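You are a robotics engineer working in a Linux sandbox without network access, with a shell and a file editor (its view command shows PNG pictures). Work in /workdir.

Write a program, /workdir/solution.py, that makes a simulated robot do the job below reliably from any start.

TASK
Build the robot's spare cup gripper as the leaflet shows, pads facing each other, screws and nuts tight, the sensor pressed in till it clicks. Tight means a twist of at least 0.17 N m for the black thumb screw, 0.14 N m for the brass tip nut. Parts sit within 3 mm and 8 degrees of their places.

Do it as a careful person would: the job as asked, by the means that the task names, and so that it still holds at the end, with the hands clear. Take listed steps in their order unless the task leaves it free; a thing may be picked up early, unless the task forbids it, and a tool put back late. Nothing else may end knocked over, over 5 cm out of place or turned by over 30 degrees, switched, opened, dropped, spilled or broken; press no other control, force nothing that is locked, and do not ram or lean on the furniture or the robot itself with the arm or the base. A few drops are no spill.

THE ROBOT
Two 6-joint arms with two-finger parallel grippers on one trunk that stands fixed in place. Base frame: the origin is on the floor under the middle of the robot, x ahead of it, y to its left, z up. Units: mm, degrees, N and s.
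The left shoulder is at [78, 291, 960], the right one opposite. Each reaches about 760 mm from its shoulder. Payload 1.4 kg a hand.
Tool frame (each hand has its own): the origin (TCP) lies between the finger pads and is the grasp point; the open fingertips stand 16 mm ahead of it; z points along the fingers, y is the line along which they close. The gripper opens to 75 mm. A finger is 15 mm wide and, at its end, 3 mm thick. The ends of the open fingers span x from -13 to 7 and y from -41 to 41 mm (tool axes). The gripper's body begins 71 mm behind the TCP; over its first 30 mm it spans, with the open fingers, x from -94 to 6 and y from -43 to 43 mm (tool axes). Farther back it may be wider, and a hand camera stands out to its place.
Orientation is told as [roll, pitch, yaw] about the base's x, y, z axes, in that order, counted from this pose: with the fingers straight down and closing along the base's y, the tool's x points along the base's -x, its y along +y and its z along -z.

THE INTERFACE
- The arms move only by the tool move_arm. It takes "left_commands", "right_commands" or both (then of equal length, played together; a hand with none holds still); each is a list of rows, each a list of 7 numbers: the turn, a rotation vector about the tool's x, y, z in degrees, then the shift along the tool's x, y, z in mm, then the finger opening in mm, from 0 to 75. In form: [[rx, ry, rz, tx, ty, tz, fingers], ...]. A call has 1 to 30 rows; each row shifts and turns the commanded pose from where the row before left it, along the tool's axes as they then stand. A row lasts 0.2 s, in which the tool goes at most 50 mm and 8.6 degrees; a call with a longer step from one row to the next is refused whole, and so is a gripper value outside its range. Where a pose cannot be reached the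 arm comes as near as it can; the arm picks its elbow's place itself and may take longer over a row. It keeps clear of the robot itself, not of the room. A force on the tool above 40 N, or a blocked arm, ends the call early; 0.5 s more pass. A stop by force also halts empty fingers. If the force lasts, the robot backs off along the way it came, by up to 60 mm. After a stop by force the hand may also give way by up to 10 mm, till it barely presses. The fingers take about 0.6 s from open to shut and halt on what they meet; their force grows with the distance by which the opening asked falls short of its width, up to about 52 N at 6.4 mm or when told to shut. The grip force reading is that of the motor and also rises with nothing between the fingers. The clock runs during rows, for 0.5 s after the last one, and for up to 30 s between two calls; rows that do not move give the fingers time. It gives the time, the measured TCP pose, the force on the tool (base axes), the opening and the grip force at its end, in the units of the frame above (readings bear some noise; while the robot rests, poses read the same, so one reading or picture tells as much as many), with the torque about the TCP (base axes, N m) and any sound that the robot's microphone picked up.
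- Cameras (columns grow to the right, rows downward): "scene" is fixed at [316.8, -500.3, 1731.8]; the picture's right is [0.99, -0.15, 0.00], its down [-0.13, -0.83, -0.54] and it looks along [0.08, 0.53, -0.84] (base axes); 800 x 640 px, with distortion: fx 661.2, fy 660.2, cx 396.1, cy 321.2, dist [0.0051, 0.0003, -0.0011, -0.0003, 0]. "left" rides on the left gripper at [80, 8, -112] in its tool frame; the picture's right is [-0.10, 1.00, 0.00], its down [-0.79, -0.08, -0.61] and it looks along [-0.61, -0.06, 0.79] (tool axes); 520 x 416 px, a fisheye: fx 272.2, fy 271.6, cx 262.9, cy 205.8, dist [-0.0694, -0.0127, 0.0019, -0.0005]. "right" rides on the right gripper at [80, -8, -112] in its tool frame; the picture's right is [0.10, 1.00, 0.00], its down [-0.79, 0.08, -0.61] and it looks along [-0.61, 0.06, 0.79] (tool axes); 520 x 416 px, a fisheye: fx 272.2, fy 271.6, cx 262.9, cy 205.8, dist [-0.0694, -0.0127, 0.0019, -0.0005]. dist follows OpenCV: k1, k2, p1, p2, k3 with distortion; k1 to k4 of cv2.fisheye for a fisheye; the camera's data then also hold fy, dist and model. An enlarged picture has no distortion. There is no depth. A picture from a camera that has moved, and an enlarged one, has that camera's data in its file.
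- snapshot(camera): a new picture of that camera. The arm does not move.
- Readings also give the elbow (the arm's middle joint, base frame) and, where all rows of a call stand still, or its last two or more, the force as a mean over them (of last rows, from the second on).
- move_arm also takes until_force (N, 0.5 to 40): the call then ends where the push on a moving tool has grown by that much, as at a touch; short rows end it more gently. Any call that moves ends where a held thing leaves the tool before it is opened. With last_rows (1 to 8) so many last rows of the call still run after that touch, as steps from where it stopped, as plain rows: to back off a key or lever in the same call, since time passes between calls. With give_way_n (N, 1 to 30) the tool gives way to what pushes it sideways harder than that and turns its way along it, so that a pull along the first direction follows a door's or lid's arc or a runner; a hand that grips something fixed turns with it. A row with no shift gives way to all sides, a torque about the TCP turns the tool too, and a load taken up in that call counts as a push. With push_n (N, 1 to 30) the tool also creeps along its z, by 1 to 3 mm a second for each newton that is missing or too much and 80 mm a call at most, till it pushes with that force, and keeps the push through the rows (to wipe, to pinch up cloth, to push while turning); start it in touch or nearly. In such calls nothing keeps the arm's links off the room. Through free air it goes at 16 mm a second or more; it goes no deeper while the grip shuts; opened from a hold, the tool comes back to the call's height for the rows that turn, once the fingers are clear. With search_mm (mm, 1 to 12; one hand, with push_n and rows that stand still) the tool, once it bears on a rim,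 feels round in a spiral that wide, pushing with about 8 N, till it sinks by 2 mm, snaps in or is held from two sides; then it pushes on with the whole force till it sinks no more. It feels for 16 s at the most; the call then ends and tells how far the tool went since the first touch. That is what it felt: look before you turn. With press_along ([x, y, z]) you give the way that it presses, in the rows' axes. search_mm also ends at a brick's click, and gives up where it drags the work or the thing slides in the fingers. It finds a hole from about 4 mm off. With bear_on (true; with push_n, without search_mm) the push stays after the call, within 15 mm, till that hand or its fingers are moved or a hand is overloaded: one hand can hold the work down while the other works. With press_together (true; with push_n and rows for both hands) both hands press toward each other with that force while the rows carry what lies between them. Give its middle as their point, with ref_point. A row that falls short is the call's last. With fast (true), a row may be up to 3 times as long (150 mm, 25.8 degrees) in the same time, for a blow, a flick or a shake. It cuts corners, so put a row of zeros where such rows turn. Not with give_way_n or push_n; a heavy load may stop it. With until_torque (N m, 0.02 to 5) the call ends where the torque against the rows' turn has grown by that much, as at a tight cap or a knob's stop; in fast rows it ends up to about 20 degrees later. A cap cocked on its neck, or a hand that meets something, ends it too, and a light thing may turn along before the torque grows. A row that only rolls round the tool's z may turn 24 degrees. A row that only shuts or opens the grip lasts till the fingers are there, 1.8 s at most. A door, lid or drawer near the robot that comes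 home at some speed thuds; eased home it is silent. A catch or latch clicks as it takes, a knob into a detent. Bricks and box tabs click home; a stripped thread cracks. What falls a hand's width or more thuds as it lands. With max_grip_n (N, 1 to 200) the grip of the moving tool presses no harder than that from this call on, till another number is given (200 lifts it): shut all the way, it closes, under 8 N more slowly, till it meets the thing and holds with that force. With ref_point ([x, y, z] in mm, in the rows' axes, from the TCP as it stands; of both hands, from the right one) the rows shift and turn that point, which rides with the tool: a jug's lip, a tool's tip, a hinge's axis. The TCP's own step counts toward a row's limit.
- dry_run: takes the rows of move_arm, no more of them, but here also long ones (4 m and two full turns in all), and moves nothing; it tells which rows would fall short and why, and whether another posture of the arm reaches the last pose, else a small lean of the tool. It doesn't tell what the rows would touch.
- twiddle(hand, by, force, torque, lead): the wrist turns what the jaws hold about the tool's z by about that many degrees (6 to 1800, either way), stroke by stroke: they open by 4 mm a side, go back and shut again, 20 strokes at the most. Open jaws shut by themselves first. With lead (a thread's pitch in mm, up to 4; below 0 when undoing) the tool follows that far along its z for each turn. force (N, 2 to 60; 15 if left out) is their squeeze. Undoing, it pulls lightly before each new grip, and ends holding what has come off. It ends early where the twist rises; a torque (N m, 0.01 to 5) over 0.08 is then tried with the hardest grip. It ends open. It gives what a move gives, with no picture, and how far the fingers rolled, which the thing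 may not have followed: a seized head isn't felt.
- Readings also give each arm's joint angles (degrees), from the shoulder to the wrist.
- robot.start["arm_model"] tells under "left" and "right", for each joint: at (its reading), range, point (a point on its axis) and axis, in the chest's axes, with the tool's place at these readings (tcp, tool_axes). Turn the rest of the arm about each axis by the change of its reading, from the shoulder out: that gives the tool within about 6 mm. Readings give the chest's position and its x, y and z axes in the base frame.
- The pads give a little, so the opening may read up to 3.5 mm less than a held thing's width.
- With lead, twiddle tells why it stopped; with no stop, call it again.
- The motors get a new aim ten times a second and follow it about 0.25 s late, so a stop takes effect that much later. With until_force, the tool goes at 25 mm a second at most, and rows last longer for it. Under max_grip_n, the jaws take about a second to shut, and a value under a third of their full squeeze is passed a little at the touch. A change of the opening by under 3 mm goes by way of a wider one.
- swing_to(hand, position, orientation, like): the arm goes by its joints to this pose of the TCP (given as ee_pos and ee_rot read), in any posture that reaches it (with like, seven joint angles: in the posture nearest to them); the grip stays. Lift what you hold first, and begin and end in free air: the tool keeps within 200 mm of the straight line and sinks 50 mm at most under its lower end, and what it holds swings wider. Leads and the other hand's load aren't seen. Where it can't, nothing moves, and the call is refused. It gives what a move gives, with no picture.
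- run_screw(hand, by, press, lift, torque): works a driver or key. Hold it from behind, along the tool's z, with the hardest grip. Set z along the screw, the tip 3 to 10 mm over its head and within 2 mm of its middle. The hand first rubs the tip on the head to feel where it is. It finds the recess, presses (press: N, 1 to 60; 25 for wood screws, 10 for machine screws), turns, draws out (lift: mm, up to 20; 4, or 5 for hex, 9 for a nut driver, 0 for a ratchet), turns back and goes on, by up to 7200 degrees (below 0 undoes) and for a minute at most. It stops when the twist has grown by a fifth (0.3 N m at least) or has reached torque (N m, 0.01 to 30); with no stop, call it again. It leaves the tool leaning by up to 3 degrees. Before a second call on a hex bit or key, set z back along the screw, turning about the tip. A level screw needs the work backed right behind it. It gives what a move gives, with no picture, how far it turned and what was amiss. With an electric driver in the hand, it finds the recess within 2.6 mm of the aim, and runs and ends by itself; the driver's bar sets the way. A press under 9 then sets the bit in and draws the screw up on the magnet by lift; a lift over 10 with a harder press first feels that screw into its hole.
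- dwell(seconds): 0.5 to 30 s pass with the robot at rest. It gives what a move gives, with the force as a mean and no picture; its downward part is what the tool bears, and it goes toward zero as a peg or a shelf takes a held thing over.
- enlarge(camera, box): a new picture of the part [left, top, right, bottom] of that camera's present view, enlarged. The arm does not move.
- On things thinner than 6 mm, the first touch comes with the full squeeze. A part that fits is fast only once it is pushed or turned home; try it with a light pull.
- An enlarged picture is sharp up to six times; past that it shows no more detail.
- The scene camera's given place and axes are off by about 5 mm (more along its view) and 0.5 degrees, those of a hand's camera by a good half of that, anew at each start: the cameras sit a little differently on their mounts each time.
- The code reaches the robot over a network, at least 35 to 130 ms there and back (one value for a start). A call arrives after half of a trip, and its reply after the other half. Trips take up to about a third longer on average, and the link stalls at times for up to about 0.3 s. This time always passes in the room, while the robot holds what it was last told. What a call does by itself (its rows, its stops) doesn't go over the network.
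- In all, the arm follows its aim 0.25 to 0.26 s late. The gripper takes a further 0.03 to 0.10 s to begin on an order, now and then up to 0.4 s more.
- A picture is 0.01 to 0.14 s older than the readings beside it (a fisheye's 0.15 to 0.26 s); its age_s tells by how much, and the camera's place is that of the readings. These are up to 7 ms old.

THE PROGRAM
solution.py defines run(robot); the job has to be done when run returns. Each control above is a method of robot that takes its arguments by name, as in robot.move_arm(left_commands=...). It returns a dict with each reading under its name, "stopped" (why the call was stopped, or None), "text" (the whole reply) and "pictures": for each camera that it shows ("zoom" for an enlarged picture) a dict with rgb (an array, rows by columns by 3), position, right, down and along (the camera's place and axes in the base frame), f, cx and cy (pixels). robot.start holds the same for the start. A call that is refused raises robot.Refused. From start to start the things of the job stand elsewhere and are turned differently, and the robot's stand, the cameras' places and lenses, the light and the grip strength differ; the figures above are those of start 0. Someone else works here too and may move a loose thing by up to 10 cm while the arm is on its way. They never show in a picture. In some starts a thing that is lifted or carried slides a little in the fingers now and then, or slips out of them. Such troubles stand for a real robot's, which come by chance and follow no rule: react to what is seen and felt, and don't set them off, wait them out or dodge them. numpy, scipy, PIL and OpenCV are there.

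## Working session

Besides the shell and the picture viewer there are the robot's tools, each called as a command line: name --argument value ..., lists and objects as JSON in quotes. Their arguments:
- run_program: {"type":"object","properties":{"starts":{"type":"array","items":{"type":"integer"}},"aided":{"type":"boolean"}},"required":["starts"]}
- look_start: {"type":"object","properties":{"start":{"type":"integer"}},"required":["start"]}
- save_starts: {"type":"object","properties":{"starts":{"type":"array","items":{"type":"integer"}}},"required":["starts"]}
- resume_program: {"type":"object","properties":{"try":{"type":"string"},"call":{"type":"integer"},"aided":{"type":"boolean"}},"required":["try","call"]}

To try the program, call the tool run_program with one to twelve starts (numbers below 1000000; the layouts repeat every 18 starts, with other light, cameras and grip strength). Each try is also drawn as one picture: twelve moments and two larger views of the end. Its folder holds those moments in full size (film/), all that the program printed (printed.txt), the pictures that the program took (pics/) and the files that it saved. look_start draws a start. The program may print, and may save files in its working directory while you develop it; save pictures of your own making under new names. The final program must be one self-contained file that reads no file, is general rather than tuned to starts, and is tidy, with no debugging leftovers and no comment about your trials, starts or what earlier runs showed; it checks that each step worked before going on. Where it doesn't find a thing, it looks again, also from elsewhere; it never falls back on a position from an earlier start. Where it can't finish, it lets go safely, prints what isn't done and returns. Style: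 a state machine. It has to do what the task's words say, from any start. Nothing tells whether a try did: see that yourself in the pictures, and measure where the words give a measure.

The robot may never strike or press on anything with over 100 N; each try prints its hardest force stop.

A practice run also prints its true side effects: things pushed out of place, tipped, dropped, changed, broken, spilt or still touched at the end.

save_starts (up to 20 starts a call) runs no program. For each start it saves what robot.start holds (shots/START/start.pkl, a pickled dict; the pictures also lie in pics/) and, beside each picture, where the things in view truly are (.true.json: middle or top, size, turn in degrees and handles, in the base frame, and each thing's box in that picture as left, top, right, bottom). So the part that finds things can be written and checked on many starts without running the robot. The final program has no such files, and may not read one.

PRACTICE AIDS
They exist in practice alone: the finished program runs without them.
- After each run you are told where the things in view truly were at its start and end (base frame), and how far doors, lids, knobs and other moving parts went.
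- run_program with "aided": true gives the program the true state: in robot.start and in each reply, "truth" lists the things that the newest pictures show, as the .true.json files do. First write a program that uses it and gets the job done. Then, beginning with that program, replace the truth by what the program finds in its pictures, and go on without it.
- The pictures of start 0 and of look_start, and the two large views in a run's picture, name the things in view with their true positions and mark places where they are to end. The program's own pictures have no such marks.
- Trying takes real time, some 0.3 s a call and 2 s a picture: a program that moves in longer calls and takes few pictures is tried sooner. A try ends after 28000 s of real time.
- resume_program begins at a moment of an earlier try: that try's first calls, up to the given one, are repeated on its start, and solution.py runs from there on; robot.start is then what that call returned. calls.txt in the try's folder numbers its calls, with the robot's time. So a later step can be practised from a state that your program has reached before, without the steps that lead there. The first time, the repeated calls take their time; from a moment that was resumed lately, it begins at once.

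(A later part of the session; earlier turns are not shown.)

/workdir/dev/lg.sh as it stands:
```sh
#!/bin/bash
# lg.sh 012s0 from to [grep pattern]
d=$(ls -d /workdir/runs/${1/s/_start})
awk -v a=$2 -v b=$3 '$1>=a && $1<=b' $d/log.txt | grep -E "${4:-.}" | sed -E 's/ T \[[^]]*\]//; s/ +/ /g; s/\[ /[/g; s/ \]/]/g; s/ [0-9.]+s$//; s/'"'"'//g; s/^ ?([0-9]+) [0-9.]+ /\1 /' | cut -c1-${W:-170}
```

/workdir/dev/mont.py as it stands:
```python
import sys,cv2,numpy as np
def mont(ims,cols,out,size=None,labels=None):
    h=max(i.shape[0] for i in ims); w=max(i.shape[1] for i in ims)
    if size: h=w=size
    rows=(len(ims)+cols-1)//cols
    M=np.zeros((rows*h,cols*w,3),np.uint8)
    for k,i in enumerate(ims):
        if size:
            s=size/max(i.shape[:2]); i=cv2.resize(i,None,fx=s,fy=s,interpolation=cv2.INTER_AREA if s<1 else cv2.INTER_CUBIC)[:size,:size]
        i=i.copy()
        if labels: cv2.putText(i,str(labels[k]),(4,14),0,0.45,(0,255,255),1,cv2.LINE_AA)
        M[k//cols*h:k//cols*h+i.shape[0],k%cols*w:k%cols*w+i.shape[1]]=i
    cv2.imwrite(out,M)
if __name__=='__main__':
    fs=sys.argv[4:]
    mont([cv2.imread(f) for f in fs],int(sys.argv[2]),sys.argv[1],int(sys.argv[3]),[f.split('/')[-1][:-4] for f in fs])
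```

View /workdir/view/m.png

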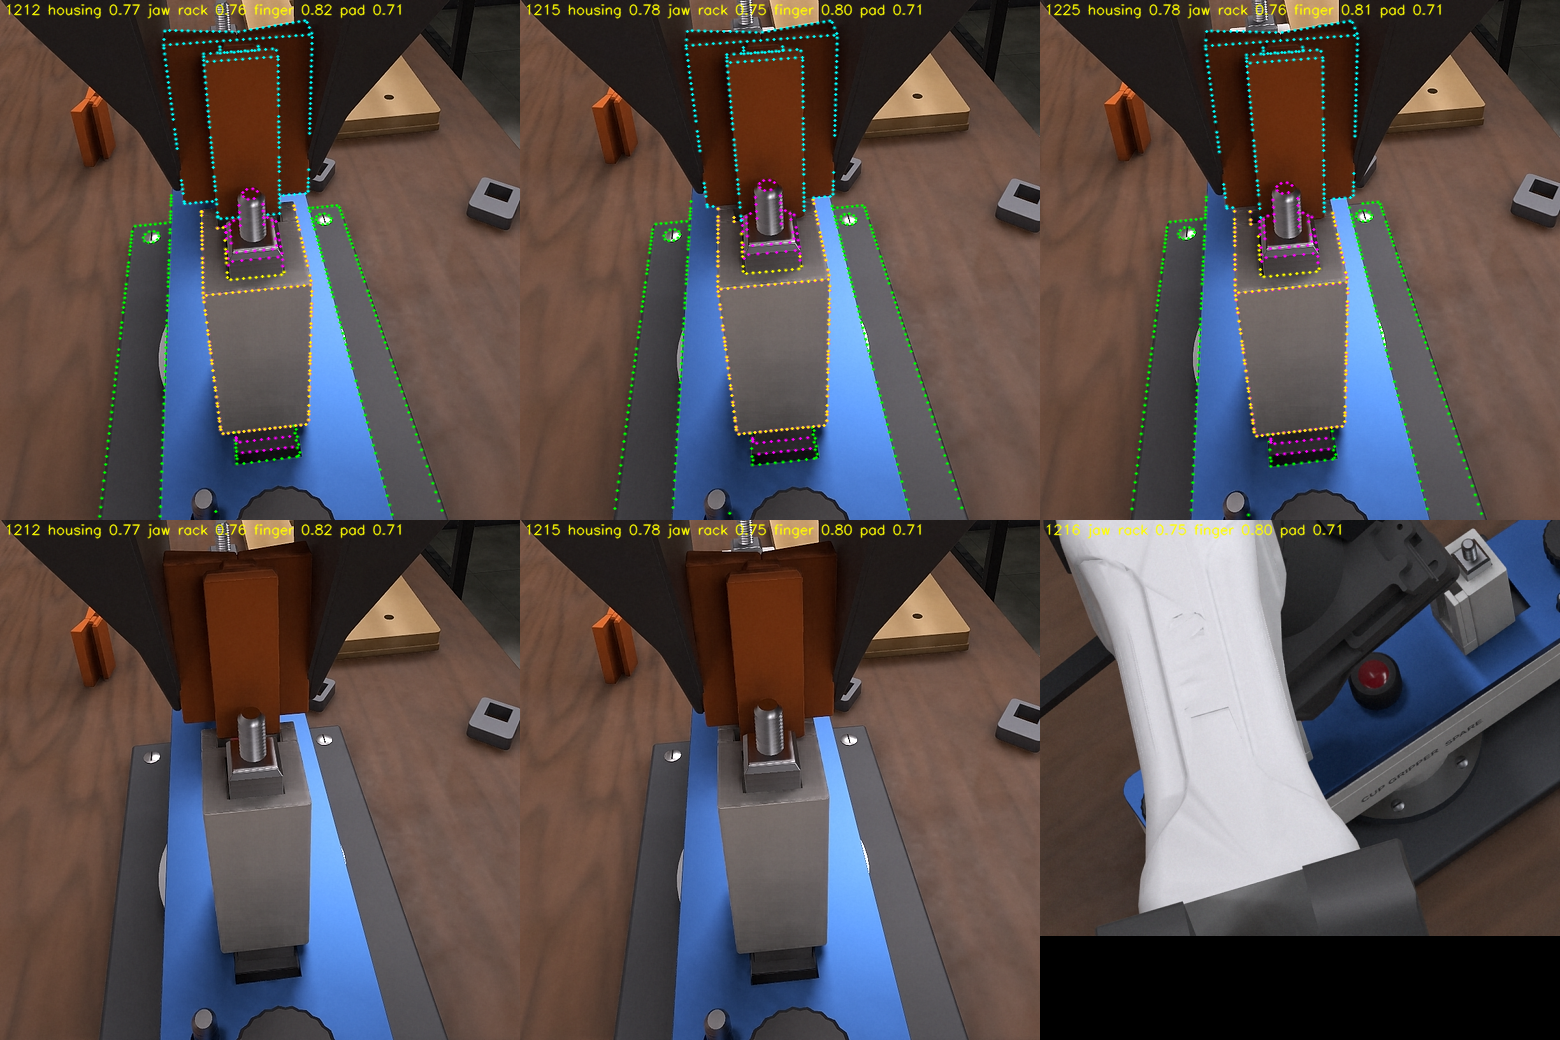

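```bash
cd /workdir && cat dev/d_bl.py | head -40; sed -n 1,5p runs/032_start131/q.txt; cat dev/util.py; python -c "import matplotlib; print(matplotlib.__version__)"
```

```text
from util import *
for run in sys.argv[1:]:
  L=[l.split() for l in open('runs/%s/q.txt'%run)]
  for p in (0,.05,.1,.15,.2,.25):
    t=0; prev=None; X=[]; F=0
    for l in L:
        v=np.array(l[3:],float)
        if l[2]!='left': continue
        if l[0]=='m': t=np.clip(t,v[0]-p,v[0]+p); F=abs(v[14]); continue
        h=np.radians(v[0]); tang=np.array([-np.sin(h),np.cos(h),0]); rad=np.array([np.cos(h),np.sin(h),0])
        cur=(v[:6],t,v[12:15],F,v[6:12]-v[:6])
        if prev and np.abs(prev[0]-cur[0]).max()<5 and max(F,prev[3])<2.5:
            X.append(np.r_[(t-v[0])-(prev[1]-prev[0][0]),cur[4]-prev[4],v[:6]-prev[0]])
        prev=cur
    X=np.array(X); print(run,p,len(X),'j1 resid',(X[:,1]-X[:,0]).std().round(3),X[:,1:7].std(0) if p==0 else '', [np.corrcoef(X[:,1+j],X[:,7+j])[0,1].round(2) for j in range(6)] if p==0 else '')
m 1 left -44.654 -18.105 115.926 72.582 90.391 0.539 -44.996 -18.0 116.0 71.989 90.005 0.006 1.2 0.5 2.1 0.02 0.02 0.01
m 2 right -45.043 -17.372 115.606 72.563 90.213 -0.536 -45.01 -17.99 115.99 72.004 89.996 -0.007 1.3 -1.5 0.9 -0.01 0.02 0.01
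m 5 left -59.819 -18.184 116.183 72.302 90.347 0.277 -59.996 -18.0 116.0 71.989 90.005 0.006 -0.7 -0.1 -0.2 0.02 0.06 -0.01
m 6 right -35.439 -17.489 115.568 72.521 89.979 -0.729 -35.01 -17.99 115.99 72.004 89.996 -0.007 1.2 -0.8 1.0 0.03 0.03 0.04
m 40 left -8.836 38.55 75.865 54.558 34.356 -18.998 -8.968 38.707 76.278 54.148 33.476 -19.319 -2.9 0.0 0.5 0.04 0.02 -0.01
import sys, pickle, json, glob, os, time
sys.path.insert(0,'/workdir/src'); sys.path.insert(0,'/workdir/dev')
from m2_kin import *
from m5_vision import *
from mont import mont
np.set_printoptions(precision=2,suppress=True,linewidth=170)
def rpose(r,h): return pose(r[h+'_ee_pos'],Rotation.from_euler('xyz',r[h+'_ee_rot'],degrees=True).as_matrix()@FINGERS_DOWN)
def campose(p): return pose(p['position'],Rotation.from_matrix(np.array([p['right'],p['down'],p['along']]).T).as_matrix())
def loadpic(f):
    p=json.load(open(f[:-4]+'.json')); p['rgb']=cv2.imread(f)[:,:,::-1].copy(); return p
def bgr(v): return np.ascontiguousarray(v.rgb[:,:,::-1])
def draw(v,group,frame,im=None,col=(0,255,0),blockers=(),s=1,spacing=4):
    if im is None:
        im=bgr(v)
        if s!=1: im=cv2.resize(im,None,fx=s,fy=s,interpolation=cv2.INTER_CUBIC)
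    o=Outline(v,group,frame,blockers,spacing)
    for p in (o.pixels(frame)+.5)*s-.5: cv2.circle(im,(int(p[0]*16),int(p[1]*16)),8,col,-1,cv2.LINE_AA,4)
    return im
def fishbox(p,pts,minsize=87):
    x=pts[:,:2]/pts[:,2:]; r=norm(x); th=np.arctan(r); d=p['dist']
    td=th*(1+d[0]*th**2+d[1]*th**4+d[2]*th**6+d[3]*th**8)
    px=x*(td/r)[:,None]*[p['f'],p['fy']]+[p['cx'],p['cy']]
    lo,hi=px.min(0),px.max(0); c=(lo+hi)/2; h=np.maximum((hi-lo)/2,minsize/2)
    b=np.r_[c-h,c+h]; return [int(v) for v in np.clip(b,0,[520,416,520,416])]
class Simple:
    def __init__(s,robot,h,log):
        s.robot,s.h,s.log=robot,h,log; s.r=robot.start; s.C=rpose(s.r,h); s.g=75
        s.chain=Chain(s.r['arm_model'][h],np.array(s.r['chest position'])); s.fish=s.r['pictures'][h]
        s.mount=inv(s.C)@campose(s.fish)
    def go(s,B,g=None,stepmm=30,ang=7,still=1,**kw):
        if g is not None: s.g=g
        d,a=gap(s.C,B); n=int(max(1,np.ceil(d/stepmm),np.ceil(a/ang)))
        P=[blend(s.C,B,i/n) for i in range(n+1)]+[B]*still
        rows=[]
        for A,Bb in zip(P,P[1:]):
            v=step_of(inv(A)@Bb); rows.append([*map(float,v[3:]),*map(float,v[:3]),float(s.g)])
        for i in range(0,len(rows),30):
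            s.r=s.robot.move_arm(**{s.h+'_commands':rows[i:i+30]},**kw)
            if s.r['stopped']: print('STOP',s.r['stopped'])
        s.C=B
        d,a=gap(B,rpose(s.r,s.h))
        if (d>5 or a>2.5) and not getattr(s,'touch',0):
            print('OFF',round(d,1),round(a,1),B[:3,3],s.chain.inverse(P)[1].min(),[l for l in s.r['text'].split('\n') if not l.startswith(('left_','right_','chest','clock')) and 'allow' not in l])
            s.C=rpose(s.r,s.h)
        return s.r
    def zoom(s,pts,tag='',minsize=87):
        cam=rpose(s.r,s.h)@s.mount
        box=fishbox(s.fish,apply(inv(cam),pts),minsize)
        p=s.robot.enlarge(camera=s.h,box=box)['pictures']['zoom']
        s.log.append(dict(hand=s.h,tag=tag,pic=p,box=box,cmd=s.C,read={k:v for k,v in s.r.items() if k!='pictures'}))
    def tool(s,p,lean=0,roll=0,side=0):
        head=np.degrees(np.arctan2(p[1]-s.chain.base[1],p[0]-s.chain.base[0]))
        return pose(p,turn((0,0,head))@turn((0,-lean,0))@turn((side,0,0))@turn((0,0,roll))@FINGERS_DOWN)
def plot(series,w=700,h=170,lim=None,label=''):
    im=np.full((h,w,3),40,np.uint8); S=np.array(series,float); lim=lim or np.abs(S).max()*1.05
    cv2.line(im,(0,h//2),(w,h//2),(110,110,110)); cv2.line(im,(0,0),(w,0),(255,255,255))
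    for k,s in enumerate(S.T):
        cv2.polylines(im,[np.c_[np.arange(len(s))*w/len(s),h/2-s/lim*h/2].astype(np.int32)],False,[(80,80,255),(0,255,0),(255,180,0),(255,255,255),(255,0,255),(0,255,255)][k],1,cv2.LINE_AA)
    cv2.putText(im,f'{label} +-{lim:.2f}',(4,14),0,0.45,(0,255,255),1,cv2.LINE_AA); return im
def loaddata(run):
    import m7_cell
    d=pickle.load(open(f'/workdir/runs/{run}/data.pkl','rb'))
    d['V']=[View(v['pic'],v['camera'],v['screens']) for v in d['views']]
    for v,w in zip(d['V'],d['views']): v.tag=w['tag']
    return dTraceback (most recent call last):
  File "<string>", line 1, in <module>
    import matplotlib; print(matplotlib.__version__)
    ^^^^^^^^^^^^^^^^^
ModuleNotFoundError: No module named 'matplotlib'
```

```bash
cd /workdir/dev && cat > d_dip.py <<'E'
from util import *
import re
# every dip: kind, attempt, entry, last align, dip pose, success
rows=[]
for d in sorted(glob.glob('/workdir/runs/%s_*'%sys.argv[1])):
    kind=None; al=None
    for l in open(d+'/log.txt'):
        w=l.split()
        if len(w)<3: continue
        if w[2]=='PLAN': kind=re.match(r'.*PLAN (.*) (left|right)',l)[1]
        if w[2]=='align': al=np.array(re.findall(r'-?\d+\.\d*',l.split('align')[1]),float)
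        if w[2]=='DIP':
            v=np.array(re.findall(r'-?\d+\.\d*',l.split('[',1)[1]),float); e=float(w[4])
            rows.append((d[-3:],int(w[0]),kind,int(w[3]),e,al,v,abs(v[2])<e-(1.6 if kind in('thumb screw','tip nut','sensor') else 3.2)))
from collections import defaultdict
G=defaultdict(list)
for r in rows: G[r[2],r[4]].append(r)
for k,R in G.items():
    first=[r for r in R if r[3]==0]; later=[r for r in R if r[3]>0]
    f=[r for r in R if not r[7]]
    print(k,'first %d/%d later %d/%d'%(sum(r[7] for r in first),len(first),sum(r[7] for r in later),len(later)),'fail heights',np.percentile([abs(r[6][2]) for r in f],[10,50,90]) if f else '', 'align h',np.percentile([r[5][2] for r in later],[10,50,90]) if later else '')
E
python d_dip.py 032
```

```text
('pinion', 9.0) first 8/11 later 3/6 fail heights [7.86 8.09 8.95] align h [ 7.72  9.5  11.68]
('jaw rack', 10.0) first 15/22 later 7/28 fail heights [ 7.52  9.63 10.  ] align h [ 9.56 10.28 13.1 ]
('dowel', 10.0) first 11/22 later 9/53 fail heights [ 7.98  9.66 11.1 ] align h [ 9.98 11.5  12.91]
('cover', 83.0) first 10/10 later 0/0 fail heights  align h 
('cover', 71.0) first 9/10 later 1/2 fail heights [70.29 70.68 71.07] align h [72.08 72.47 72.86]
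('cover', 16.0) first 9/10 later 1/6 fail heights [13.78 15.3  15.66] align h [15.87 17.2  19.68]
('thumb screw', 14.0) first 14/20 later 3/38 fail heights [13.4  13.5  15.59] align h [13.6  16.04 19.34]
('sensor', 5.0) first 8/8 later 0/0 fail heights  align h 
('finger', 75.0) first 16/18 later 2/2 fail heights [72.05 72.11 72.17] align h [76.17 76.5  76.82]
('finger', 63.0) first 13/18 later 3/29 fail heights [62.71 63.18 63.83] align h [63.46 64.98 69.38]
('pad', 46.0) first 4/21 later 10/112 fail heights [44.99 45.69 46.52] align h [45.58 46.7  50.39]
('tip plate', 19.0) first 7/12 later 5/9 fail heights [15.98 16.5  17.77] align h [18.66 20.06 22.35]
('tip plate', 7.0) first 9/12 later 3/10 fail heights [4.25 4.54 4.95] align h [ 6.73  7.97 10.09]
('tip nut', 10.0) first 7/9 later 2/10 fail heights [10.18 10.36 10.67] align h [10.21 11.5  12.5 ]
```

```bash
cd /workdir/dev && cat >> d_dip.py <<'E'
if sys.argv[2:]:
    last=None
    for r in rows:
        if r[2]==sys.argv[2]:
            if r[3]==0: print('\n%s@%d:'%r[:2],end=' ')
            v=r[6]; print('%s(%.1f %.1f %.1f|%.0f %.0f %.0f)'%('OK' if r[7] else '',v[0],v[1],abs(v[2]),*v[3:6]),end=' ')
E
python d_dip.py 032 pad | tail -n +15
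```

```text
126@1256: (-1.1 0.8 45.4|-0 -0 1) OK(0.2 0.4 40.9|2 1 -1) 
126@1315: (2.1 0.5 45.8|-3 1 -0) (1.3 -0.8 44.8|-1 -1 0) (0.3 -2.1 46.4|-0 1 -3) (1.6 0.9 46.1|-2 1 1) (1.9 -1.7 46.2|-1 -0 -0) (0.4 0.6 45.9|-2 1 -0) (1.6 -0.6 46.2|-1 1 0) OK(-1.4 0.1 39.0|0 -0 0) 
127@846: OK(0.3 -0.4 39.4|0 0 0) 
127@921: OK(0.4 0.3 42.3|-0 -0 -0) 
129@1095: (-0.3 0.2 43.7|-0 0 0) OK(1.7 0.1 42.6|-0 0 0) 
129@1172: (-1.2 0.3 46.1|0 0 -1) (0.0 1.1 45.8|1 2 -0) (-0.2 0.7 45.8|1 1 -0) (-0.9 -0.3 46.0|0 1 -1) (1.9 3.7 45.7|2 -1 -0) (-1.8 -0.1 45.8|0 1 -2) (-1.4 -1.2 45.9|1 1 -0) OK(0.8 0.4 41.0|0 0 -0) 
131@1216: (-0.8 1.3 44.9|0 1 -0) (-0.3 2.1 44.9|0 0 0) (-1.4 1.8 45.0|0 1 -0) (-1.8 1.8 45.1|-0 1 -0) (-0.4 3.1 45.1|0 1 0) (-0.5 1.1 44.9|0 1 0) (-1.6 0.9 45.0|0 1 -0) (-0.4 3.3 45.1|0 1 -0) (-2.2 0.7 45.1|0 1 0) (-1.3 3.6 45.2|-0 1 0) (0.1 1.5 44.9|-0 1 -0) (-3.2 1.9 45.1|0 1 -0) 
131@1464: (-0.2 -0.1 45.0|-0 0 0) (-0.4 -0.2 44.9|0 0 -0) (0.2 -0.7 44.9|-0 1 0) (-1.8 -1.0 45.7|0 1 -0) (0.3 1.5 45.8|-0 1 -0) (-0.5 -1.0 45.6|0 1 -0) (-1.3 1.6 45.6|0 1 0) OK(1.8 -0.1 41.4|0 0 0) 
131@1635: (4.2 -8.6 47.4|-4 1 1) (-0.1 -10.5 48.6|-6 -3 1) (3.5 -11.9 47.9|-7 -1 1) (5.9 -11.5 47.2|-5 -2 1) (4.5 -11.8 47.4|-6 -3 1) (4.2 -11.8 47.2|-5 -2 1) (5.2 -12.5 46.2|-7 -2 1) (3.5 -11.9 46.3|-6 -1 1) (4.0 -12.9 46.6|-6 -1 1) (3.9 -12.4 46.7|-8 -2 -0) (0.9 -12.7 46.0|-5 -1 -0) (1.9 -12.2 46.4|-7 -1 1) 
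133@863: (0.7 0.7 43.2|-0 0 0) (-1.2 0.2 45.8|-0 0 -0) (-0.9 0.4 45.9|-0 1 -0) (-1.2 0.1 45.9|-2 2 -0) (-0.4 -2.5 46.0|1 2 -1) (-1.5 -1.6 45.8|-0 0 -0) OK(1.8 -0.0 41.0|-0 -0 0) 
133@1060: (-1.1 0.6 45.4|-1 1 1) (-1.6 2.4 45.5|-0 1 1) (-2.1 2.5 45.5|0 1 -0) (-1.3 2.0 45.5|-0 1 -0) (-0.8 2.1 45.5|0 1 -0) (-2.0 0.9 45.5|0 1 -0) (-1.4 1.1 45.4|0 0 0) (-0.6 3.8 45.4|0 1 -0) (-3.4 1.3 45.7|-0 1 -1) (-1.8 1.5 45.3|0 1 -1) (-0.5 3.9 45.2|-1 1 0) (-3.5 2.5 45.6|-0 1 -1) 
133@1316: (-2.1 -0.4 45.6|0 1 -0) OK(0.2 0.2 40.3|-0 0 1) 
135@1446: (-1.9 -5.4 46.2|1 2 0) (2.4 -5.2 45.1|0 1 -0) (1.9 -7.3 46.0|2 1 -0) (-0.5 -8.8 46.7|2 2 -0) (0.4 -6.9 46.1|1 2 0) (2.0 -8.2 45.3|1 1 -0) (0.6 -5.3 46.2|2 2 -0) (-1.1 -9.1 47.0|1 2 -0) (0.2 -9.1 46.4|1 1 0) (-0.2 -3.6 46.5|2 2 -0) (0.6 -1.7 46.3|1 2 -0) (-1.9 -5.1 46.7|1 3 -0) 
135@1731: (1.5 0.3 45.7|0 1 -0) (5.4 -1.4 45.0|-1 0 -0) OK(0.1 0.4 42.0|0 1 0) 
135@1854: (-0.3 0.3 42.8|0 0 0) (1.1 3.7 45.3|-2 -1 -0) (0.8 2.2 45.3|-3 -1 -1) (1.0 3.4 45.4|-2 -0 -0) (-0.9 0.5 46.4|-2 0 -0) (-2.7 3.0 46.3|-1 -0 0) (2.0 1.0 45.2|-1 -1 -0) (-2.4 1.7 47.3|-1 -0 0) (-0.2 2.6 45.6|-3 0 0) (0.5 2.5 46.2|-1 -1 0) (-0.3 3.9 45.7|-2 -0 -0) (2.0 3.1 46.2|-1 -0 -1) 
136@1824: OK(1.4 0.4 39.2|0 -1 -0) 
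136@1908: (-1.7 -0.1 45.3|0 0 -2) OK(0.4 -0.4 40.4|1 -1 -1) 
138@865: (1.9 -2.2 45.4|1 1 0) (1.9 -1.8 45.7|1 1 0) (4.1 -4.6 45.7|1 1 -1) (0.0 -2.6 45.7|0 1 -0) (1.9 -3.0 45.2|1 1 -0) (1.8 -1.4 45.5|1 1 0) (1.6 -2.8 45.5|1 1 -0) (4.0 -1.5 45.5|1 1 0) (0.8 -3.1 45.2|1 1 -0) (-0.0 -0.9 45.4|-0 1 -0) (4.2 -1.6 45.2|1 1 -0) (1.8 -1.9 45.1|1 1 0) 
138@1154: (-0.8 2.4 46.1|0 0 -0) (-1.5 1.9 46.0|0 0 -0) (-0.6 1.8 45.8|0 0 -0) (-0.6 1.8 45.7|0 0 -1) (-0.5 1.9 45.5|0 -0 0) (0.3 1.3 45.6|-1 1 -0) (-0.6 1.9 45.9|0 1 -1) (-0.1 1.9 45.8|0 -0 1) (-1.3 -0.3 46.0|0 1 -1) (-1.7 0.2 46.0|0 1 -0) (1.3 2.7 45.4|-1 1 0) (-2.2 1.1 45.2|0 1 -0) 
138@1388: (-0.5 0.3 46.3|-0 1 -0) (0.3 1.0 46.1|0 -1 0) OK(0.5 -0.3 38.7|-1 0 0) 
138@1480: OK(-0.8 0.5 41.6|0 0 0) 
```

```bash
cd /workdir && W=200 dev/lg.sh 032s131 1612 1650 "DIP|align| r " | cut -c1-150 | head -40; W=200 dev/lg.sh 032s135 1425 1470 "DIP|align| l " | cut -c1-150 | head -40; python dev/sf.py 032s131 3 520 1612 1633:1635; cp view/m.png view/m1.png;  python dev/sf.py 032s135 3 520 1437:1446
```

```text
1612 r 3 settle<bring [487.2 72.9 910.2] F [3. 1.4 5.9] op 31.1 50.6 
1613 r 3 settle<bring [486.8 72.4 910.1] F [-1. 0.4 3.5] op 31.1 51.0 
1614 r 3 settle<bring [488. 72.2 909.8] F [1.4 1.9 5.] op 31.1 50.4 
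1616 align [3.07 -6.57 50.15] [-33.61 -0.87 4.22]
1617 r 5 settle<bring [489.9 62.2 911.2] F [-1.6 -3.7 7.8] op 31.1 50.3 
1618 r 1 settle<bring [490.9 62.5 912.] F [-3. -2.8 7.6] op 31.1 50.2 
1619 r 2 settle<bring [492.7 63.5 906.3] F [-0.2 1.9 5.2] op 31.1 50.6 
1620 r 2 settle<bring [495. 63.2 907.1] F [1. 0.5 4.6] op 31.1 50.4 
1622 align [7.95 7.03 47.] [-1.25 -3.12 -1.46]
1623 r 3 settle<bring [495.3 61. 906.3] F [-1.3 0.4 6.2] op 31.1 50.6 
1624 r 3 settle<bring [496.1 60.7 907.3] F [1.6 2.8 4.] op 31.1 50.6 
1625 r 3 settle<bring [496.4 60.2 907.2] F [1.6 2.4 4.] op 31.1 50.9 
1626 r 3 settle<bring [496.4 60.2 907.3] F [2.8 2.9 3.9] op 31.1 50.3 
1628 align [7.34 6.78 47.92] [-1.58 -2.54 4.02]
1629 r 3 settle<bring [496.8 57.2 906.4] F [0.7 2.7 4.6] op 31.1 51.2 
1630 r 2 settle<bring [496.7 56.8 906.1] F [0.4 3.6 4.1] op 31.1 50.2 
1631 r 2 settle<bring [497. 56.9 906.] F [1.8 2.4 5.2] op 31.1 50.9 
1632 r 2 settle<bring [497.4 56.8 905.9] F [0.8 3.3 4.7] op 31.1 50.6 
1633 r 8 sink<enter [497.7 57.1 905.5] F [-1.1 0. 7.4] op 31.1 50.8 {until_force: 16} 
1635 DIP 0 46 [4.18 -8.61 47.35 -4.43 0.65 1.] [-1.1 0. 7.4]
1636 r 1 enter<insert [498.8 56.5 905.3] F [-2.3 0.2 5.] op 31.1 50.5 
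1638 align [8.92 3.44 48.12] [-1.23 -2.77 0.51]
1639 r 2 settle<bring [498.8 55.8 904.9] F [0. 1.2 5.4] op 31.1 50.7 
1640 r 2 settle<bring [499.3 56. 905.3] F [-1. 1.2 6.] op 31.1 50.8 
1641 r 3 settle<bring [499.1 56. 905.6] F [0.4 0.8 5.9] op 31.1 50.5 
1642 r 2 settle<bring [499.2 55.8 905.2] F [1.3 1. 6.7] op 31.1 50.4 
1644 align [9.16 3.52 48.71] [0.35 -2.78 0.68]
1645 r 3 settle<bring [498.9 56. 905.7] F [1.2 1.2 5.6] op 31.1 50.4 
1646 r 3 settle<bring [499.5 55.8 905.4] F [1.8 1.8 6.] op 31.1 50.6 
1647 r 3 settle<bring [499.2 56.4 905.4] F [1.9 1.2 6.7] op 31.1 50.7 
1648 r 3 settle<bring [499.4 55.8 905.5] F [0.5 0.8 5.5] op 31.1 51.1 
1650 align [9.42 3.79 49.06] [0.46 -2.83 0.61]
1425 l 1 settle<bring [535.9 190.5 895.6] F [2.6 0.7 -0.2] op 31.0 57.9 
1427 align [2.54 -0.43 46.13] [-0.19 1.31 0.3]
1428 l 1 settle<bring [536.6 189.5 895.4] F [3. 0.5 1.6] op 31.0 58.8 
1429 l 2 settle<bring [538.5 189.6 896.2] F [1.5 0.2 -0.2] op 31.0 58.9 
1430 l 2 settle<bring [538.2 190.5 895.8] F [3.6 -1.1 1.] op 31.0 58.7 
1431 l 2 settle<bring [538.2 190.2 895.7] F [3.6 0.7 2.] op 31.0 58.5 
1433 align [5.46 -0.69 45.07] [-0.47 -1.63 -0.18]
1434 l 2 settle<bring [537. 190.8 896.2] F [-4. -1.1 -0.3] op 31.0 59.2 
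1435 l 2 settle<bring [536.4 191.5 897.] F [1.8 0.3 0.5] op 31.0 59.4 
1436 l 1 settle<bring [535.7 190.3 895.4] F [3.3 1.1 1.7] op 31.0 59.6 
1437 l 1 settle<bring [535.6 190.4 895.5] F [3.7 -0.5 1.5] op 31.0 59.3 
1439 align [1.84 0.21 46.16] [-0.29 0.9 0.48]
1440 l 1 settle<bring [534.9 189.6 895.3] F [3.8 -0.5 1.7] op 31.0 59.3 
1441 l 1 settle<bring [534.9 189.8 895.3] F [3.2 -0.2 2.4] op 31.0 58.6 
1442 l 1 settle<bring [535.3 189.2 895.3] F [-2. 0.4 -0.3] op 31.0 58.9 
1443 l 1 settle<bring [537.3 190.3 896.8] F [-0.4 -0.4 -0.1] op 31.0 58.4 
1444 l 6 sink<enter [538. 187.9 894.3] F [2.4 1.7 5.4] op 31.0 58.8 {until_force: 16} 
1446 DIP 0 46 [-1.87 -5.43 -46.19 1.01 1.74 0.08] [2.4 1.7 5.4]
1447 l 1 enter<insert [536.3 187.6 895.5] F [-2.9 0. -0.4] op 31.0 59.4 
1449 align [5.73 -1.29 46.82] [0.06 -0.97 0.08]
1450 l 2 settle<bring [534.2 189.5 895.] F [-0.3 -1.5 -0.8] op 31.0 59.1 
1451 l 1 settle<bring [534.5 189.7 895.2] F [-3.2 -0.1 -0.4] op 31.0 58.8 
1452 l 1 settle<bring [534.6 189.6 895.2] F [-2.7 -0.3 -0.9] op 31.0 58.4 
1453 l 1 settle<bring [533.8 189.1 894.8] F [1.1 -0.2 -0.3] op 31.0 58.7 
1455 align [0.9 0.02 46.29] [0.73 0. -0.06]
1456 l 1 settle<bring [536.4 188.9 896.] F [-3.2 -1. -0.6] op 31.0 58.5 
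1457 l 1 settle<bring [537.2 189.2 896.] F [-3.6 -0.9 -0.7] op 31.0 59.2 
1458 l 2 settle<bring [537.8 187.6 895.4] F [3.8 1.1 1.8] op 31.0 59.0 
1459 l 2 settle<bring [535.1 189.2 895.2] F [-2. 0.8 0.3] op 31.0 58.7 
1460 l 6 sink<enter [536.9 186.6 893.8] F [-0.3 1.9 5.6] op 31.0 59.2 {until_force: 16} 
1462 DIP 1 46 [2.4 -5.25 -45.13 0.08 1.2 -0.08] [-0.3 1.9 5.6]
1463 l 1 enter<insert [535.7 186.8 895.3] F [3.8 -0.3 1.7] op 31.0 58.7 
1465 align [4.47 -1.85 46.14] [-2.04 0.23 0.27]
1466 l 2 settle<bring [536.7 186. 895.1] F [4. 0.2 1.5] op 31.0 58.9 
1467 l 2 settle<bring [534.1 186.3 895.8] F [3.5 0.1 1.3] op 31.0 58.9 
1468 l 1 settle<bring [533.4 188.4 895.3] F [-1.7 0.1 0.3] op 31.0 58.7 
1469 l 1 settle<bring [535.8 188.7 896.9] F [-2.4 0. -0.1] op 31.0 59.3 
```

View /workdir/view/m1.png

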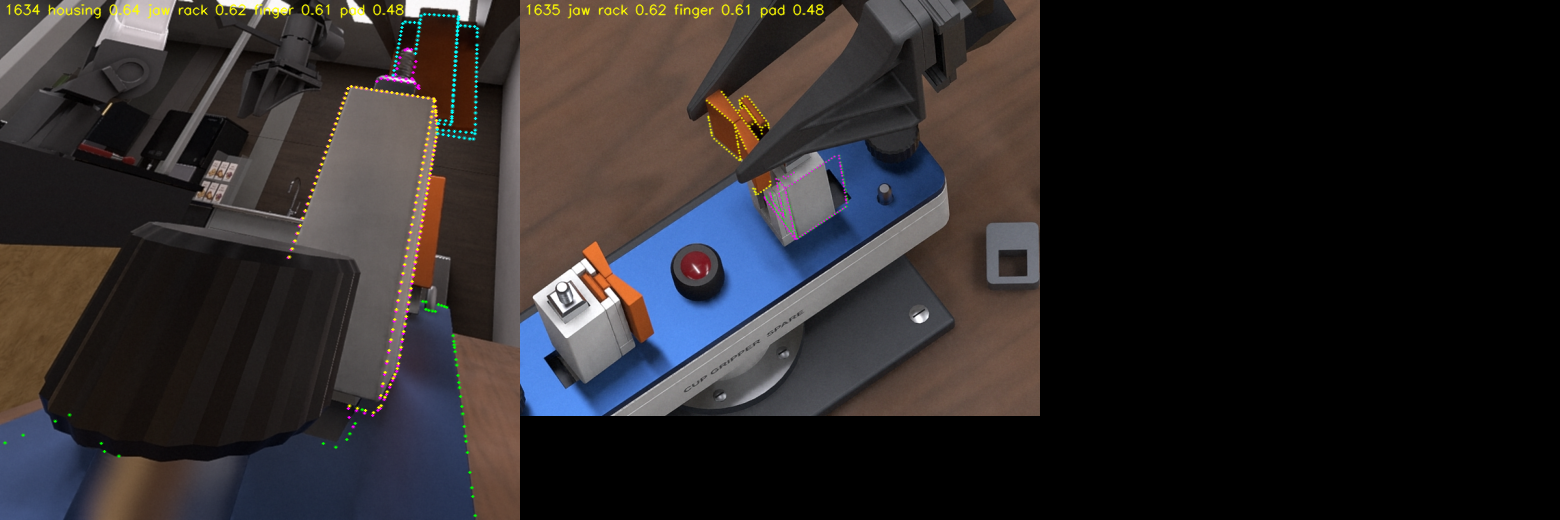

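View /workdir/view/m.png

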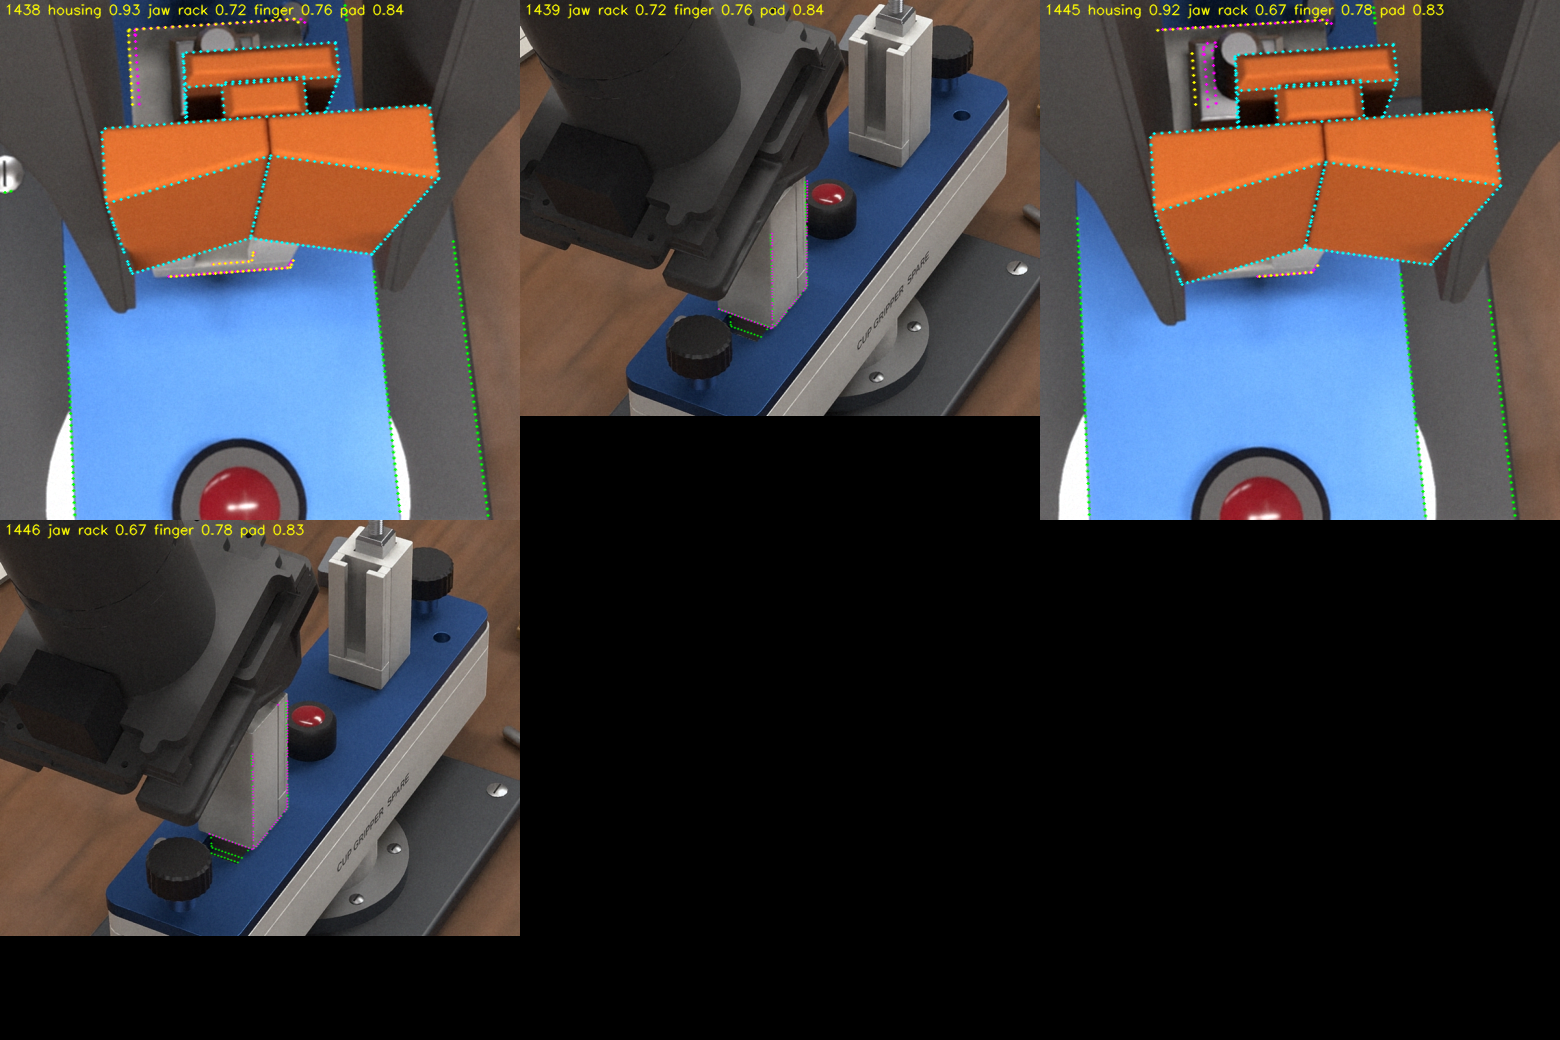

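```bash
cd /workdir && grep -l search_mm runs/*/log.txt | head -20; grep -h search_mm runs/*/log.txt | cut -c1-330 | head -30; head -5 runs/032_start131/calls.txt; ls runs/032_start131 | head -20
```

```text
1 3.4 s move_arm
2 5.6 s move_arm
3 5.7 s enlarge
4 7.3 s enlarge
5 9.1 s move_arm
calls.txt
ck_0_0.0.pkl
ck_101_105.8.pkl
ck_1041_1190.2.pkl
ck_1046_1194.2.pkl
ck_1063_1219.0.pkl
ck_1074_1233.6.pkl
ck_1094_1259.8.pkl
ck_1161_1310.8.pkl
ck_1166_1314.8.pkl
ck_1179_1333.4.pkl
ck_1187_1346.5.pkl
ck_119_119.6.pkl
ck_1201_1367.6.pkl
ck_124_124.4.pkl
ck_136_141.1.pkl
ck_1421_1511.6.pkl
ck_1434_1531.0.pkl
ck_1447_1543.8.pkl
ck_1583_1635.7.pkl
```

```bash
cd /workdir && cat dev/d_fr3.py | head -60; cat dev/d_sim.py | head -50; df -h /workdir | tail -1; du -sh runs
```

```text
from util import *
import m7_cell
R={}
for run in ('013_start0','013_start18'):
    D=pickle.load(open(f'runs/{run}/fr.pkl','rb'))
    for x in (470,330,480):
        d=[e for e in D if e['x']==x]; ch=d[0]['chain']
        c=np.array([e['c'] for e in d]); q=np.array([e['q'] for e in d]); R[run[9:],x]=c,q,ch
        print(run,x,'tiny dq sd',np.diff(q[82:],axis=0).std(0).round(3), 'frac still',(np.abs(np.diff(q[82:],axis=0)).max(1)<1e-9).mean())
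for x in (470,330,480):
    (c,q,ch),(_,q2,_)=R['0',x],R['18',x]
    d=(q-q2)[:80]/1.41; print(x,'joint sd',d.std(0),'auto',[np.corrcoef(d[1:,j],d[:-1,j])[0,1].round(2) for j in range(6)]); print(np.corrcoef(d.T)[1:4,1:4])
    e=np.array([step_of(inv(ch.forward(a)[0])@ch.forward(b)[0]) for a,b in zip(q[:80],q2[:80])])/1.41; print('tool sd',e.std(0))
c,q,ch=R['0',470]
for a,b in list(zip(c,q))[79:100]: print(ch.forward(a)[0][:3,3],ch.forward(b)[0][:3,3],a-b)
from util import *
import m7_cell
D=pickle.load(open('runs/013_start0/fr.pkl','rb')); ch=D[0]['chain']; q0=D[0]['q']
T,P,A=ch.forward(q0); J=np.c_[np.radians(np.cross(A,T[:3,3]-P)),A].T; Ji=np.linalg.inv(J)
foot=apply(T,(0,0,20)); Jf=np.c_[np.radians(np.cross(A,foot-P)),A].T
rng=np.random.default_rng(0); FR=np.array([0.06,0.26,0.12,0.58,0.52,0.57]); N=4000
def mv(q,c,Dt,b):
    a=c+b+(rng.normal(0,1,(N,6))*[.45,.45,.45,.1,.1,.1])@Ji.T
    return np.clip(q,a-Dt,a+Dt)
for name,W in (('plain',None),('wrist',[.12,.12,.12,.4,.4,.4])):
  for g,s,w in [(1,1,.02),(1,1,.15),(1,.8,.15),(1,1,.3),(1,.8,.3),(1,1,.5),(1,.6,.15),(.7,.9,.1),(.5,.9,.1),(1,.8,.05)]:
    Dt=FR*rng.uniform(.85,1.15,(N,6)); b=rng.normal(0,.06,(N,6))*[.3,1,1,1.5,1.5,1]; q=(rng.normal(0,1,(N,6))*[1,1,1,.3,.3,.3])@Ji.T; done=np.zeros(N,bool); out=[]
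    for k in range(5):
        if W is None: d=-q
        else:
            M=Jf/np.array([.15,.15,.7,.6,.6,.3])[:,None]; G=np.linalg.solve(M.T@M+np.diag(np.array(W)**-2.),M.T@M); d=-q@G.T
        qn=mv(q,q+g*d+s*FR*np.tanh(d/(w*FR/.5)),Dt,b); q=np.where(done[:,None],q,qn)
        e=norm((q@Jf.T)[:,:3]*(1,1,.4)); done|=e<.5; out.append(done.mean())
    print(name,g,s,w,np.round(out,2),'rms',np.sqrt((e**2).mean()).round(2))
/dev/vda        252G  6.5G   75G   8% /
4.9G	runs
```

```bash
cd /workdir/dev && cat > d_bl2.py <<'E'
from util import *
import re
# free-air sightings during inserts: (true-read) joint offsets, against a play model
SE=[]
for d in sorted(glob.glob('/workdir/runs/%s_*'%sys.argv[1])):
    L=[l.split() for l in open(d+'/q.txt')]
    ok={}; pend=[]; seg=0
    for l in open(d+'/log.txt'):
        w=l.split()
        if len(w)<3: continue
        if w[2]=='PLAN': seg+=1; pend=[]
        if w[2]=='align': pend.append((int(w[0]),float(re.findall(r'-?\d+\.\d*',l.split('align')[1])[2])))
        if w[2]=='DIP':
            for n,h in pend:
                if h>float(w[4])+1.2:
                    for k in (0,1,2): ok[n-k]=seg
            pend=[]
    hist={'left':[],'right':[]}; G={}
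    for l in L:
        v=np.array(l[3:],float)
        if l[0]=='m': hist[l[2]].append(v[:6]); continue
        if int(l[1]) in ok: G.setdefault(ok[int(l[1])],[]).append((np.array(hist[l[2]][-14:]),v[6:12]-v[:6],v[12:15]))
    SE+=[(d[-3:],g) for g in G.values() if len(g)>2]
def play(h,p):
    t=h[0]
    for x in h: t=np.clip(t,x-p,x+p)
    return t-h[-1]
print(len(SE),sum(len(g) for _,g in SE))
for j in range(6):
    out=[]
    for p in (0,.03,.06,.1,.15,.2,.25,.3):
        R=np.concatenate([(lambda r:r-r.mean())(np.array([e[j]-play(h[:,j],p) for h,e,_ in g])) for _,g in SE]); out.append(R.std())
    print(j+1,np.round(out,3))
for run in sorted({r for r,_ in SE}):
    out=[]
    for p in (0,.05,.1,.15,.2,.25,.3):
        R=np.concatenate([(lambda r:r-r.mean())(np.array([e[0]-play(h[:,0],p) for h,e,_ in g])) for r,g in SE if r==run]); out.append(R.std())
    print(run,len(R),np.round(out,3))
X=[]
for _,g in SE:
    a=np.radians(g[0][0][-1,0]); 
    P=np.array([x for _,_,x in g]); P-=P.mean(0); X+=list(np.c_[P@[np.cos(a),np.sin(a),0],P@[-np.sin(a),np.cos(a),0],P[:,2]])
print('radial,tang,z sd',np.std(X,0))
E
python d_bl2.py 032
```

```text
63 479
1 [0.14 0.13 0.12 0.1  0.1  0.1  0.12 0.14]
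2 [0.34 0.34 0.35 0.36 0.38 0.4  0.42 0.44]
3 [0.64 0.65 0.66 0.67 0.69 0.7  0.72 0.74]
4 [0.38 0.39 0.4  0.41 0.43 0.45 0.47 0.49]
5 [0.15 0.15 0.15 0.15 0.17 0.18 0.2  0.22]
6 [0.14 0.14 0.14 0.14 0.15 0.17 0.18 0.21]
126 47 [0.11 0.09 0.07 0.06 0.08 0.1  0.11]
127 30 [0.12 0.1  0.07 0.06 0.07 0.09 0.11]
128 27 [0.1  0.09 0.07 0.07 0.08 0.11 0.13]
129 48 [0.14 0.12 0.1  0.07 0.07 0.08 0.11]
131 71 [0.13 0.11 0.08 0.07 0.08 0.1  0.12]
133 22 [0.12 0.09 0.07 0.05 0.07 0.1  0.13]
135 101 [0.15 0.14 0.12 0.12 0.12 0.14 0.16]
136 70 [0.11 0.09 0.07 0.06 0.07 0.1  0.12]
138 53 [0.2  0.19 0.18 0.17 0.18 0.19 0.2 ]
143 10 [0.14 0.1  0.07 0.06 0.08 0.11 0.13]
radial,tang,z sd [0.95 0.99 0.82]
```

```bash
cd /workdir/dev && cat >> d_bl2.py <<'E'
print()
for run in sorted({r for r,_ in SE}):
  for r,g in SE:
    if r!=run or len(g)<6: continue
    a=np.radians(g[0][0][-1,0]); P=np.array([x for _,_,x in g]); P-=P.mean(0); Y=np.c_[P@[np.cos(a),np.sin(a),0],P@[-np.sin(a),np.cos(a),0],P[:,2]]
    print(run,len(g),g[0][0][-1].round(0),'sd',Y.std(0),'mad',np.median(np.abs(np.diff(Y,axis=0)),0),'jsd',np.std([e for _,e,_ in g],0))
E
python d_bl2.py 032 | tail -32
```

```text
131 71 [0.13 0.11 0.08 0.07 0.08 0.1  0.12]
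133 22 [0.12 0.09 0.07 0.05 0.07 0.1  0.13]
135 101 [0.15 0.14 0.12 0.12 0.12 0.14 0.16]
136 70 [0.11 0.09 0.07 0.06 0.07 0.1  0.12]
138 53 [0.2  0.19 0.18 0.17 0.18 0.19 0.2 ]
143 10 [0.14 0.1  0.07 0.06 0.08 0.11 0.13]
radial,tang,z sd [0.95 0.99 0.82]

126 8 [ 28.  32.  72.  53. 103.  28.] sd [0.42 0.82 0.66] mad [0.39 0.93 0.95] jsd [0.11 0.16 0.37 0.22 0.1  0.06]
126 16 [  9.  36.  68.  73.  66. -78.] sd [0.46 0.74 0.61] mad [0.5  0.98 0.54] jsd [0.11 0.22 0.41 0.3  0.06 0.07]
126 11 [ 38.  50.  60.  31.  53. -44.] sd [1.41 0.61 0.99] mad [1.52 0.98 0.8 ] jsd [0.06 0.43 0.94 0.47 0.13 0.11]
127 13 [21. 33. 76. 54. 97. 16.] sd [0.69 0.83 0.62] mad [0.77 1.34 0.56] jsd [0.14 0.12 0.28 0.17 0.12 0.06]
128 21 [11. 40. 83. 58. 89. 80.] sd [0.63 0.68 0.38] mad [0.49 0.46 0.53] jsd [0.1  0.14 0.24 0.18 0.08 0.06]
129 10 [ 33.  40.  69.  32.  86. -11.] sd [0.92 1.26 1.04] mad [0.58 0.86 1.16] jsd [0.15 0.2  0.36 0.2  0.17 0.06]
129 16 [33. 46. 63. 21. 84. -8.] sd [0.65 1.38 1.62] mad [0.65 1.48 2.09] jsd [0.14 0.27 0.64 0.43 0.15 0.14]
131 34 [21. 30. 75. 55. 97. 16.] sd [0.66 0.83 0.87] mad [0.55 0.78 0.61] jsd [0.16 0.15 0.38 0.27 0.12 0.09]
131 11 [ 20.  37.  73.  60.  71. -72.] sd [0.82 0.61 0.8 ] mad [1.15 0.54 0.67] jsd [0.11 0.38 0.52 0.37 0.14 0.1 ]
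131 6 [ 32.  54.  49.  49.  47. -49.] sd [1.81 0.6  2.68] mad [2.25 0.67 0.52] jsd [0.06 0.42 0.53 1.01 0.26 0.71]
133 11 [ 23.  42.  78.  58.  90. 100.] sd [0.49 0.59 0.5 ] mad [0.31 0.41 0.67] jsd [0.09 0.13 0.14 0.08 0.13 0.06]
135 6 [ -4.  46.  77.  50.  70. 105.] sd [0.32 1.17 0.64] mad [0.42 0.7  1.01] jsd [0.14 0.06 0.16 0.14 0.04 0.02]
135 14 [ 33.  40.  83.  30. 114.  47.] sd [0.9  0.56 0.49] mad [0.99 0.43 0.32] jsd [0.13 0.07 0.11 0.14 0.14 0.13]
135 25 [-13.  43.  88.  44.  50.  96.] sd [0.7  0.74 0.46] mad [0.49 0.36 0.4 ] jsd [0.12 0.3  0.45 0.43 0.29 0.2 ]
135 7 [ 17.  47.  53.  65.  57. -66.] sd [1.31 1.2  0.55] mad [1.1 1.2 0.5] jsd [0.1  0.68 1.34 0.76 0.06 0.11]
135 10 [ 1. 47. 65. 65. 67. 94.] sd [1.39 1.84 0.52] mad [1.8  1.19 0.4 ] jsd [0.22 0.46 0.78 0.38 0.15 0.23]
135 29 [ 17.  47.  57.  63.  62. -66.] sd [1.86 1.46 0.9 ] mad [1.93 1.79 0.8 ] jsd [0.15 0.91 1.7  0.81 0.18 0.12]
136 14 [ 29.  48.  67.  62.  90. -90.] sd [0.52 0.77 0.41] mad [0.54 0.68 0.46] jsd [0.08 0.15 0.29 0.18 0.07 0.04]
136 10 [27. 38. 81. 42. 99. 27.] sd [0.17 1.   0.34] mad [0.14 0.72 0.44] jsd [0.14 0.06 0.15 0.14 0.09 0.06]
136 6 [27. 36. 83. 40. 99. 26.] sd [0.33 0.45 0.42] mad [0.24 0.65 0.69] jsd [0.06 0.03 0.13 0.1  0.05 0.05]
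136 19 [ 6. 19. 97. 36. 93.  6.] sd [1.   0.86 1.24] mad [1.13 0.82 1.62] jsd [0.13 0.2  0.57 0.43 0.08 0.08]
138 32 [ 23.  42.  65.  67.  80. -65.] sd [1.02 1.52 0.78] mad [1.37 1.57 0.83] jsd [0.23 0.39 0.74 0.43 0.28 0.22]
138 10 [ 14.  32.  76.  61.  64. -74.] sd [1.34 0.78 0.74] mad [1.84 0.45 1.02] jsd [0.1  0.32 0.51 0.21 0.07 0.12]
143 7 [24. 46. 61. 51. 98. 24.] sd [0.49 1.09 0.53] mad [0.37 1.52 0.66] jsd [0.15 0.11 0.28 0.21 0.14 0.11]
```

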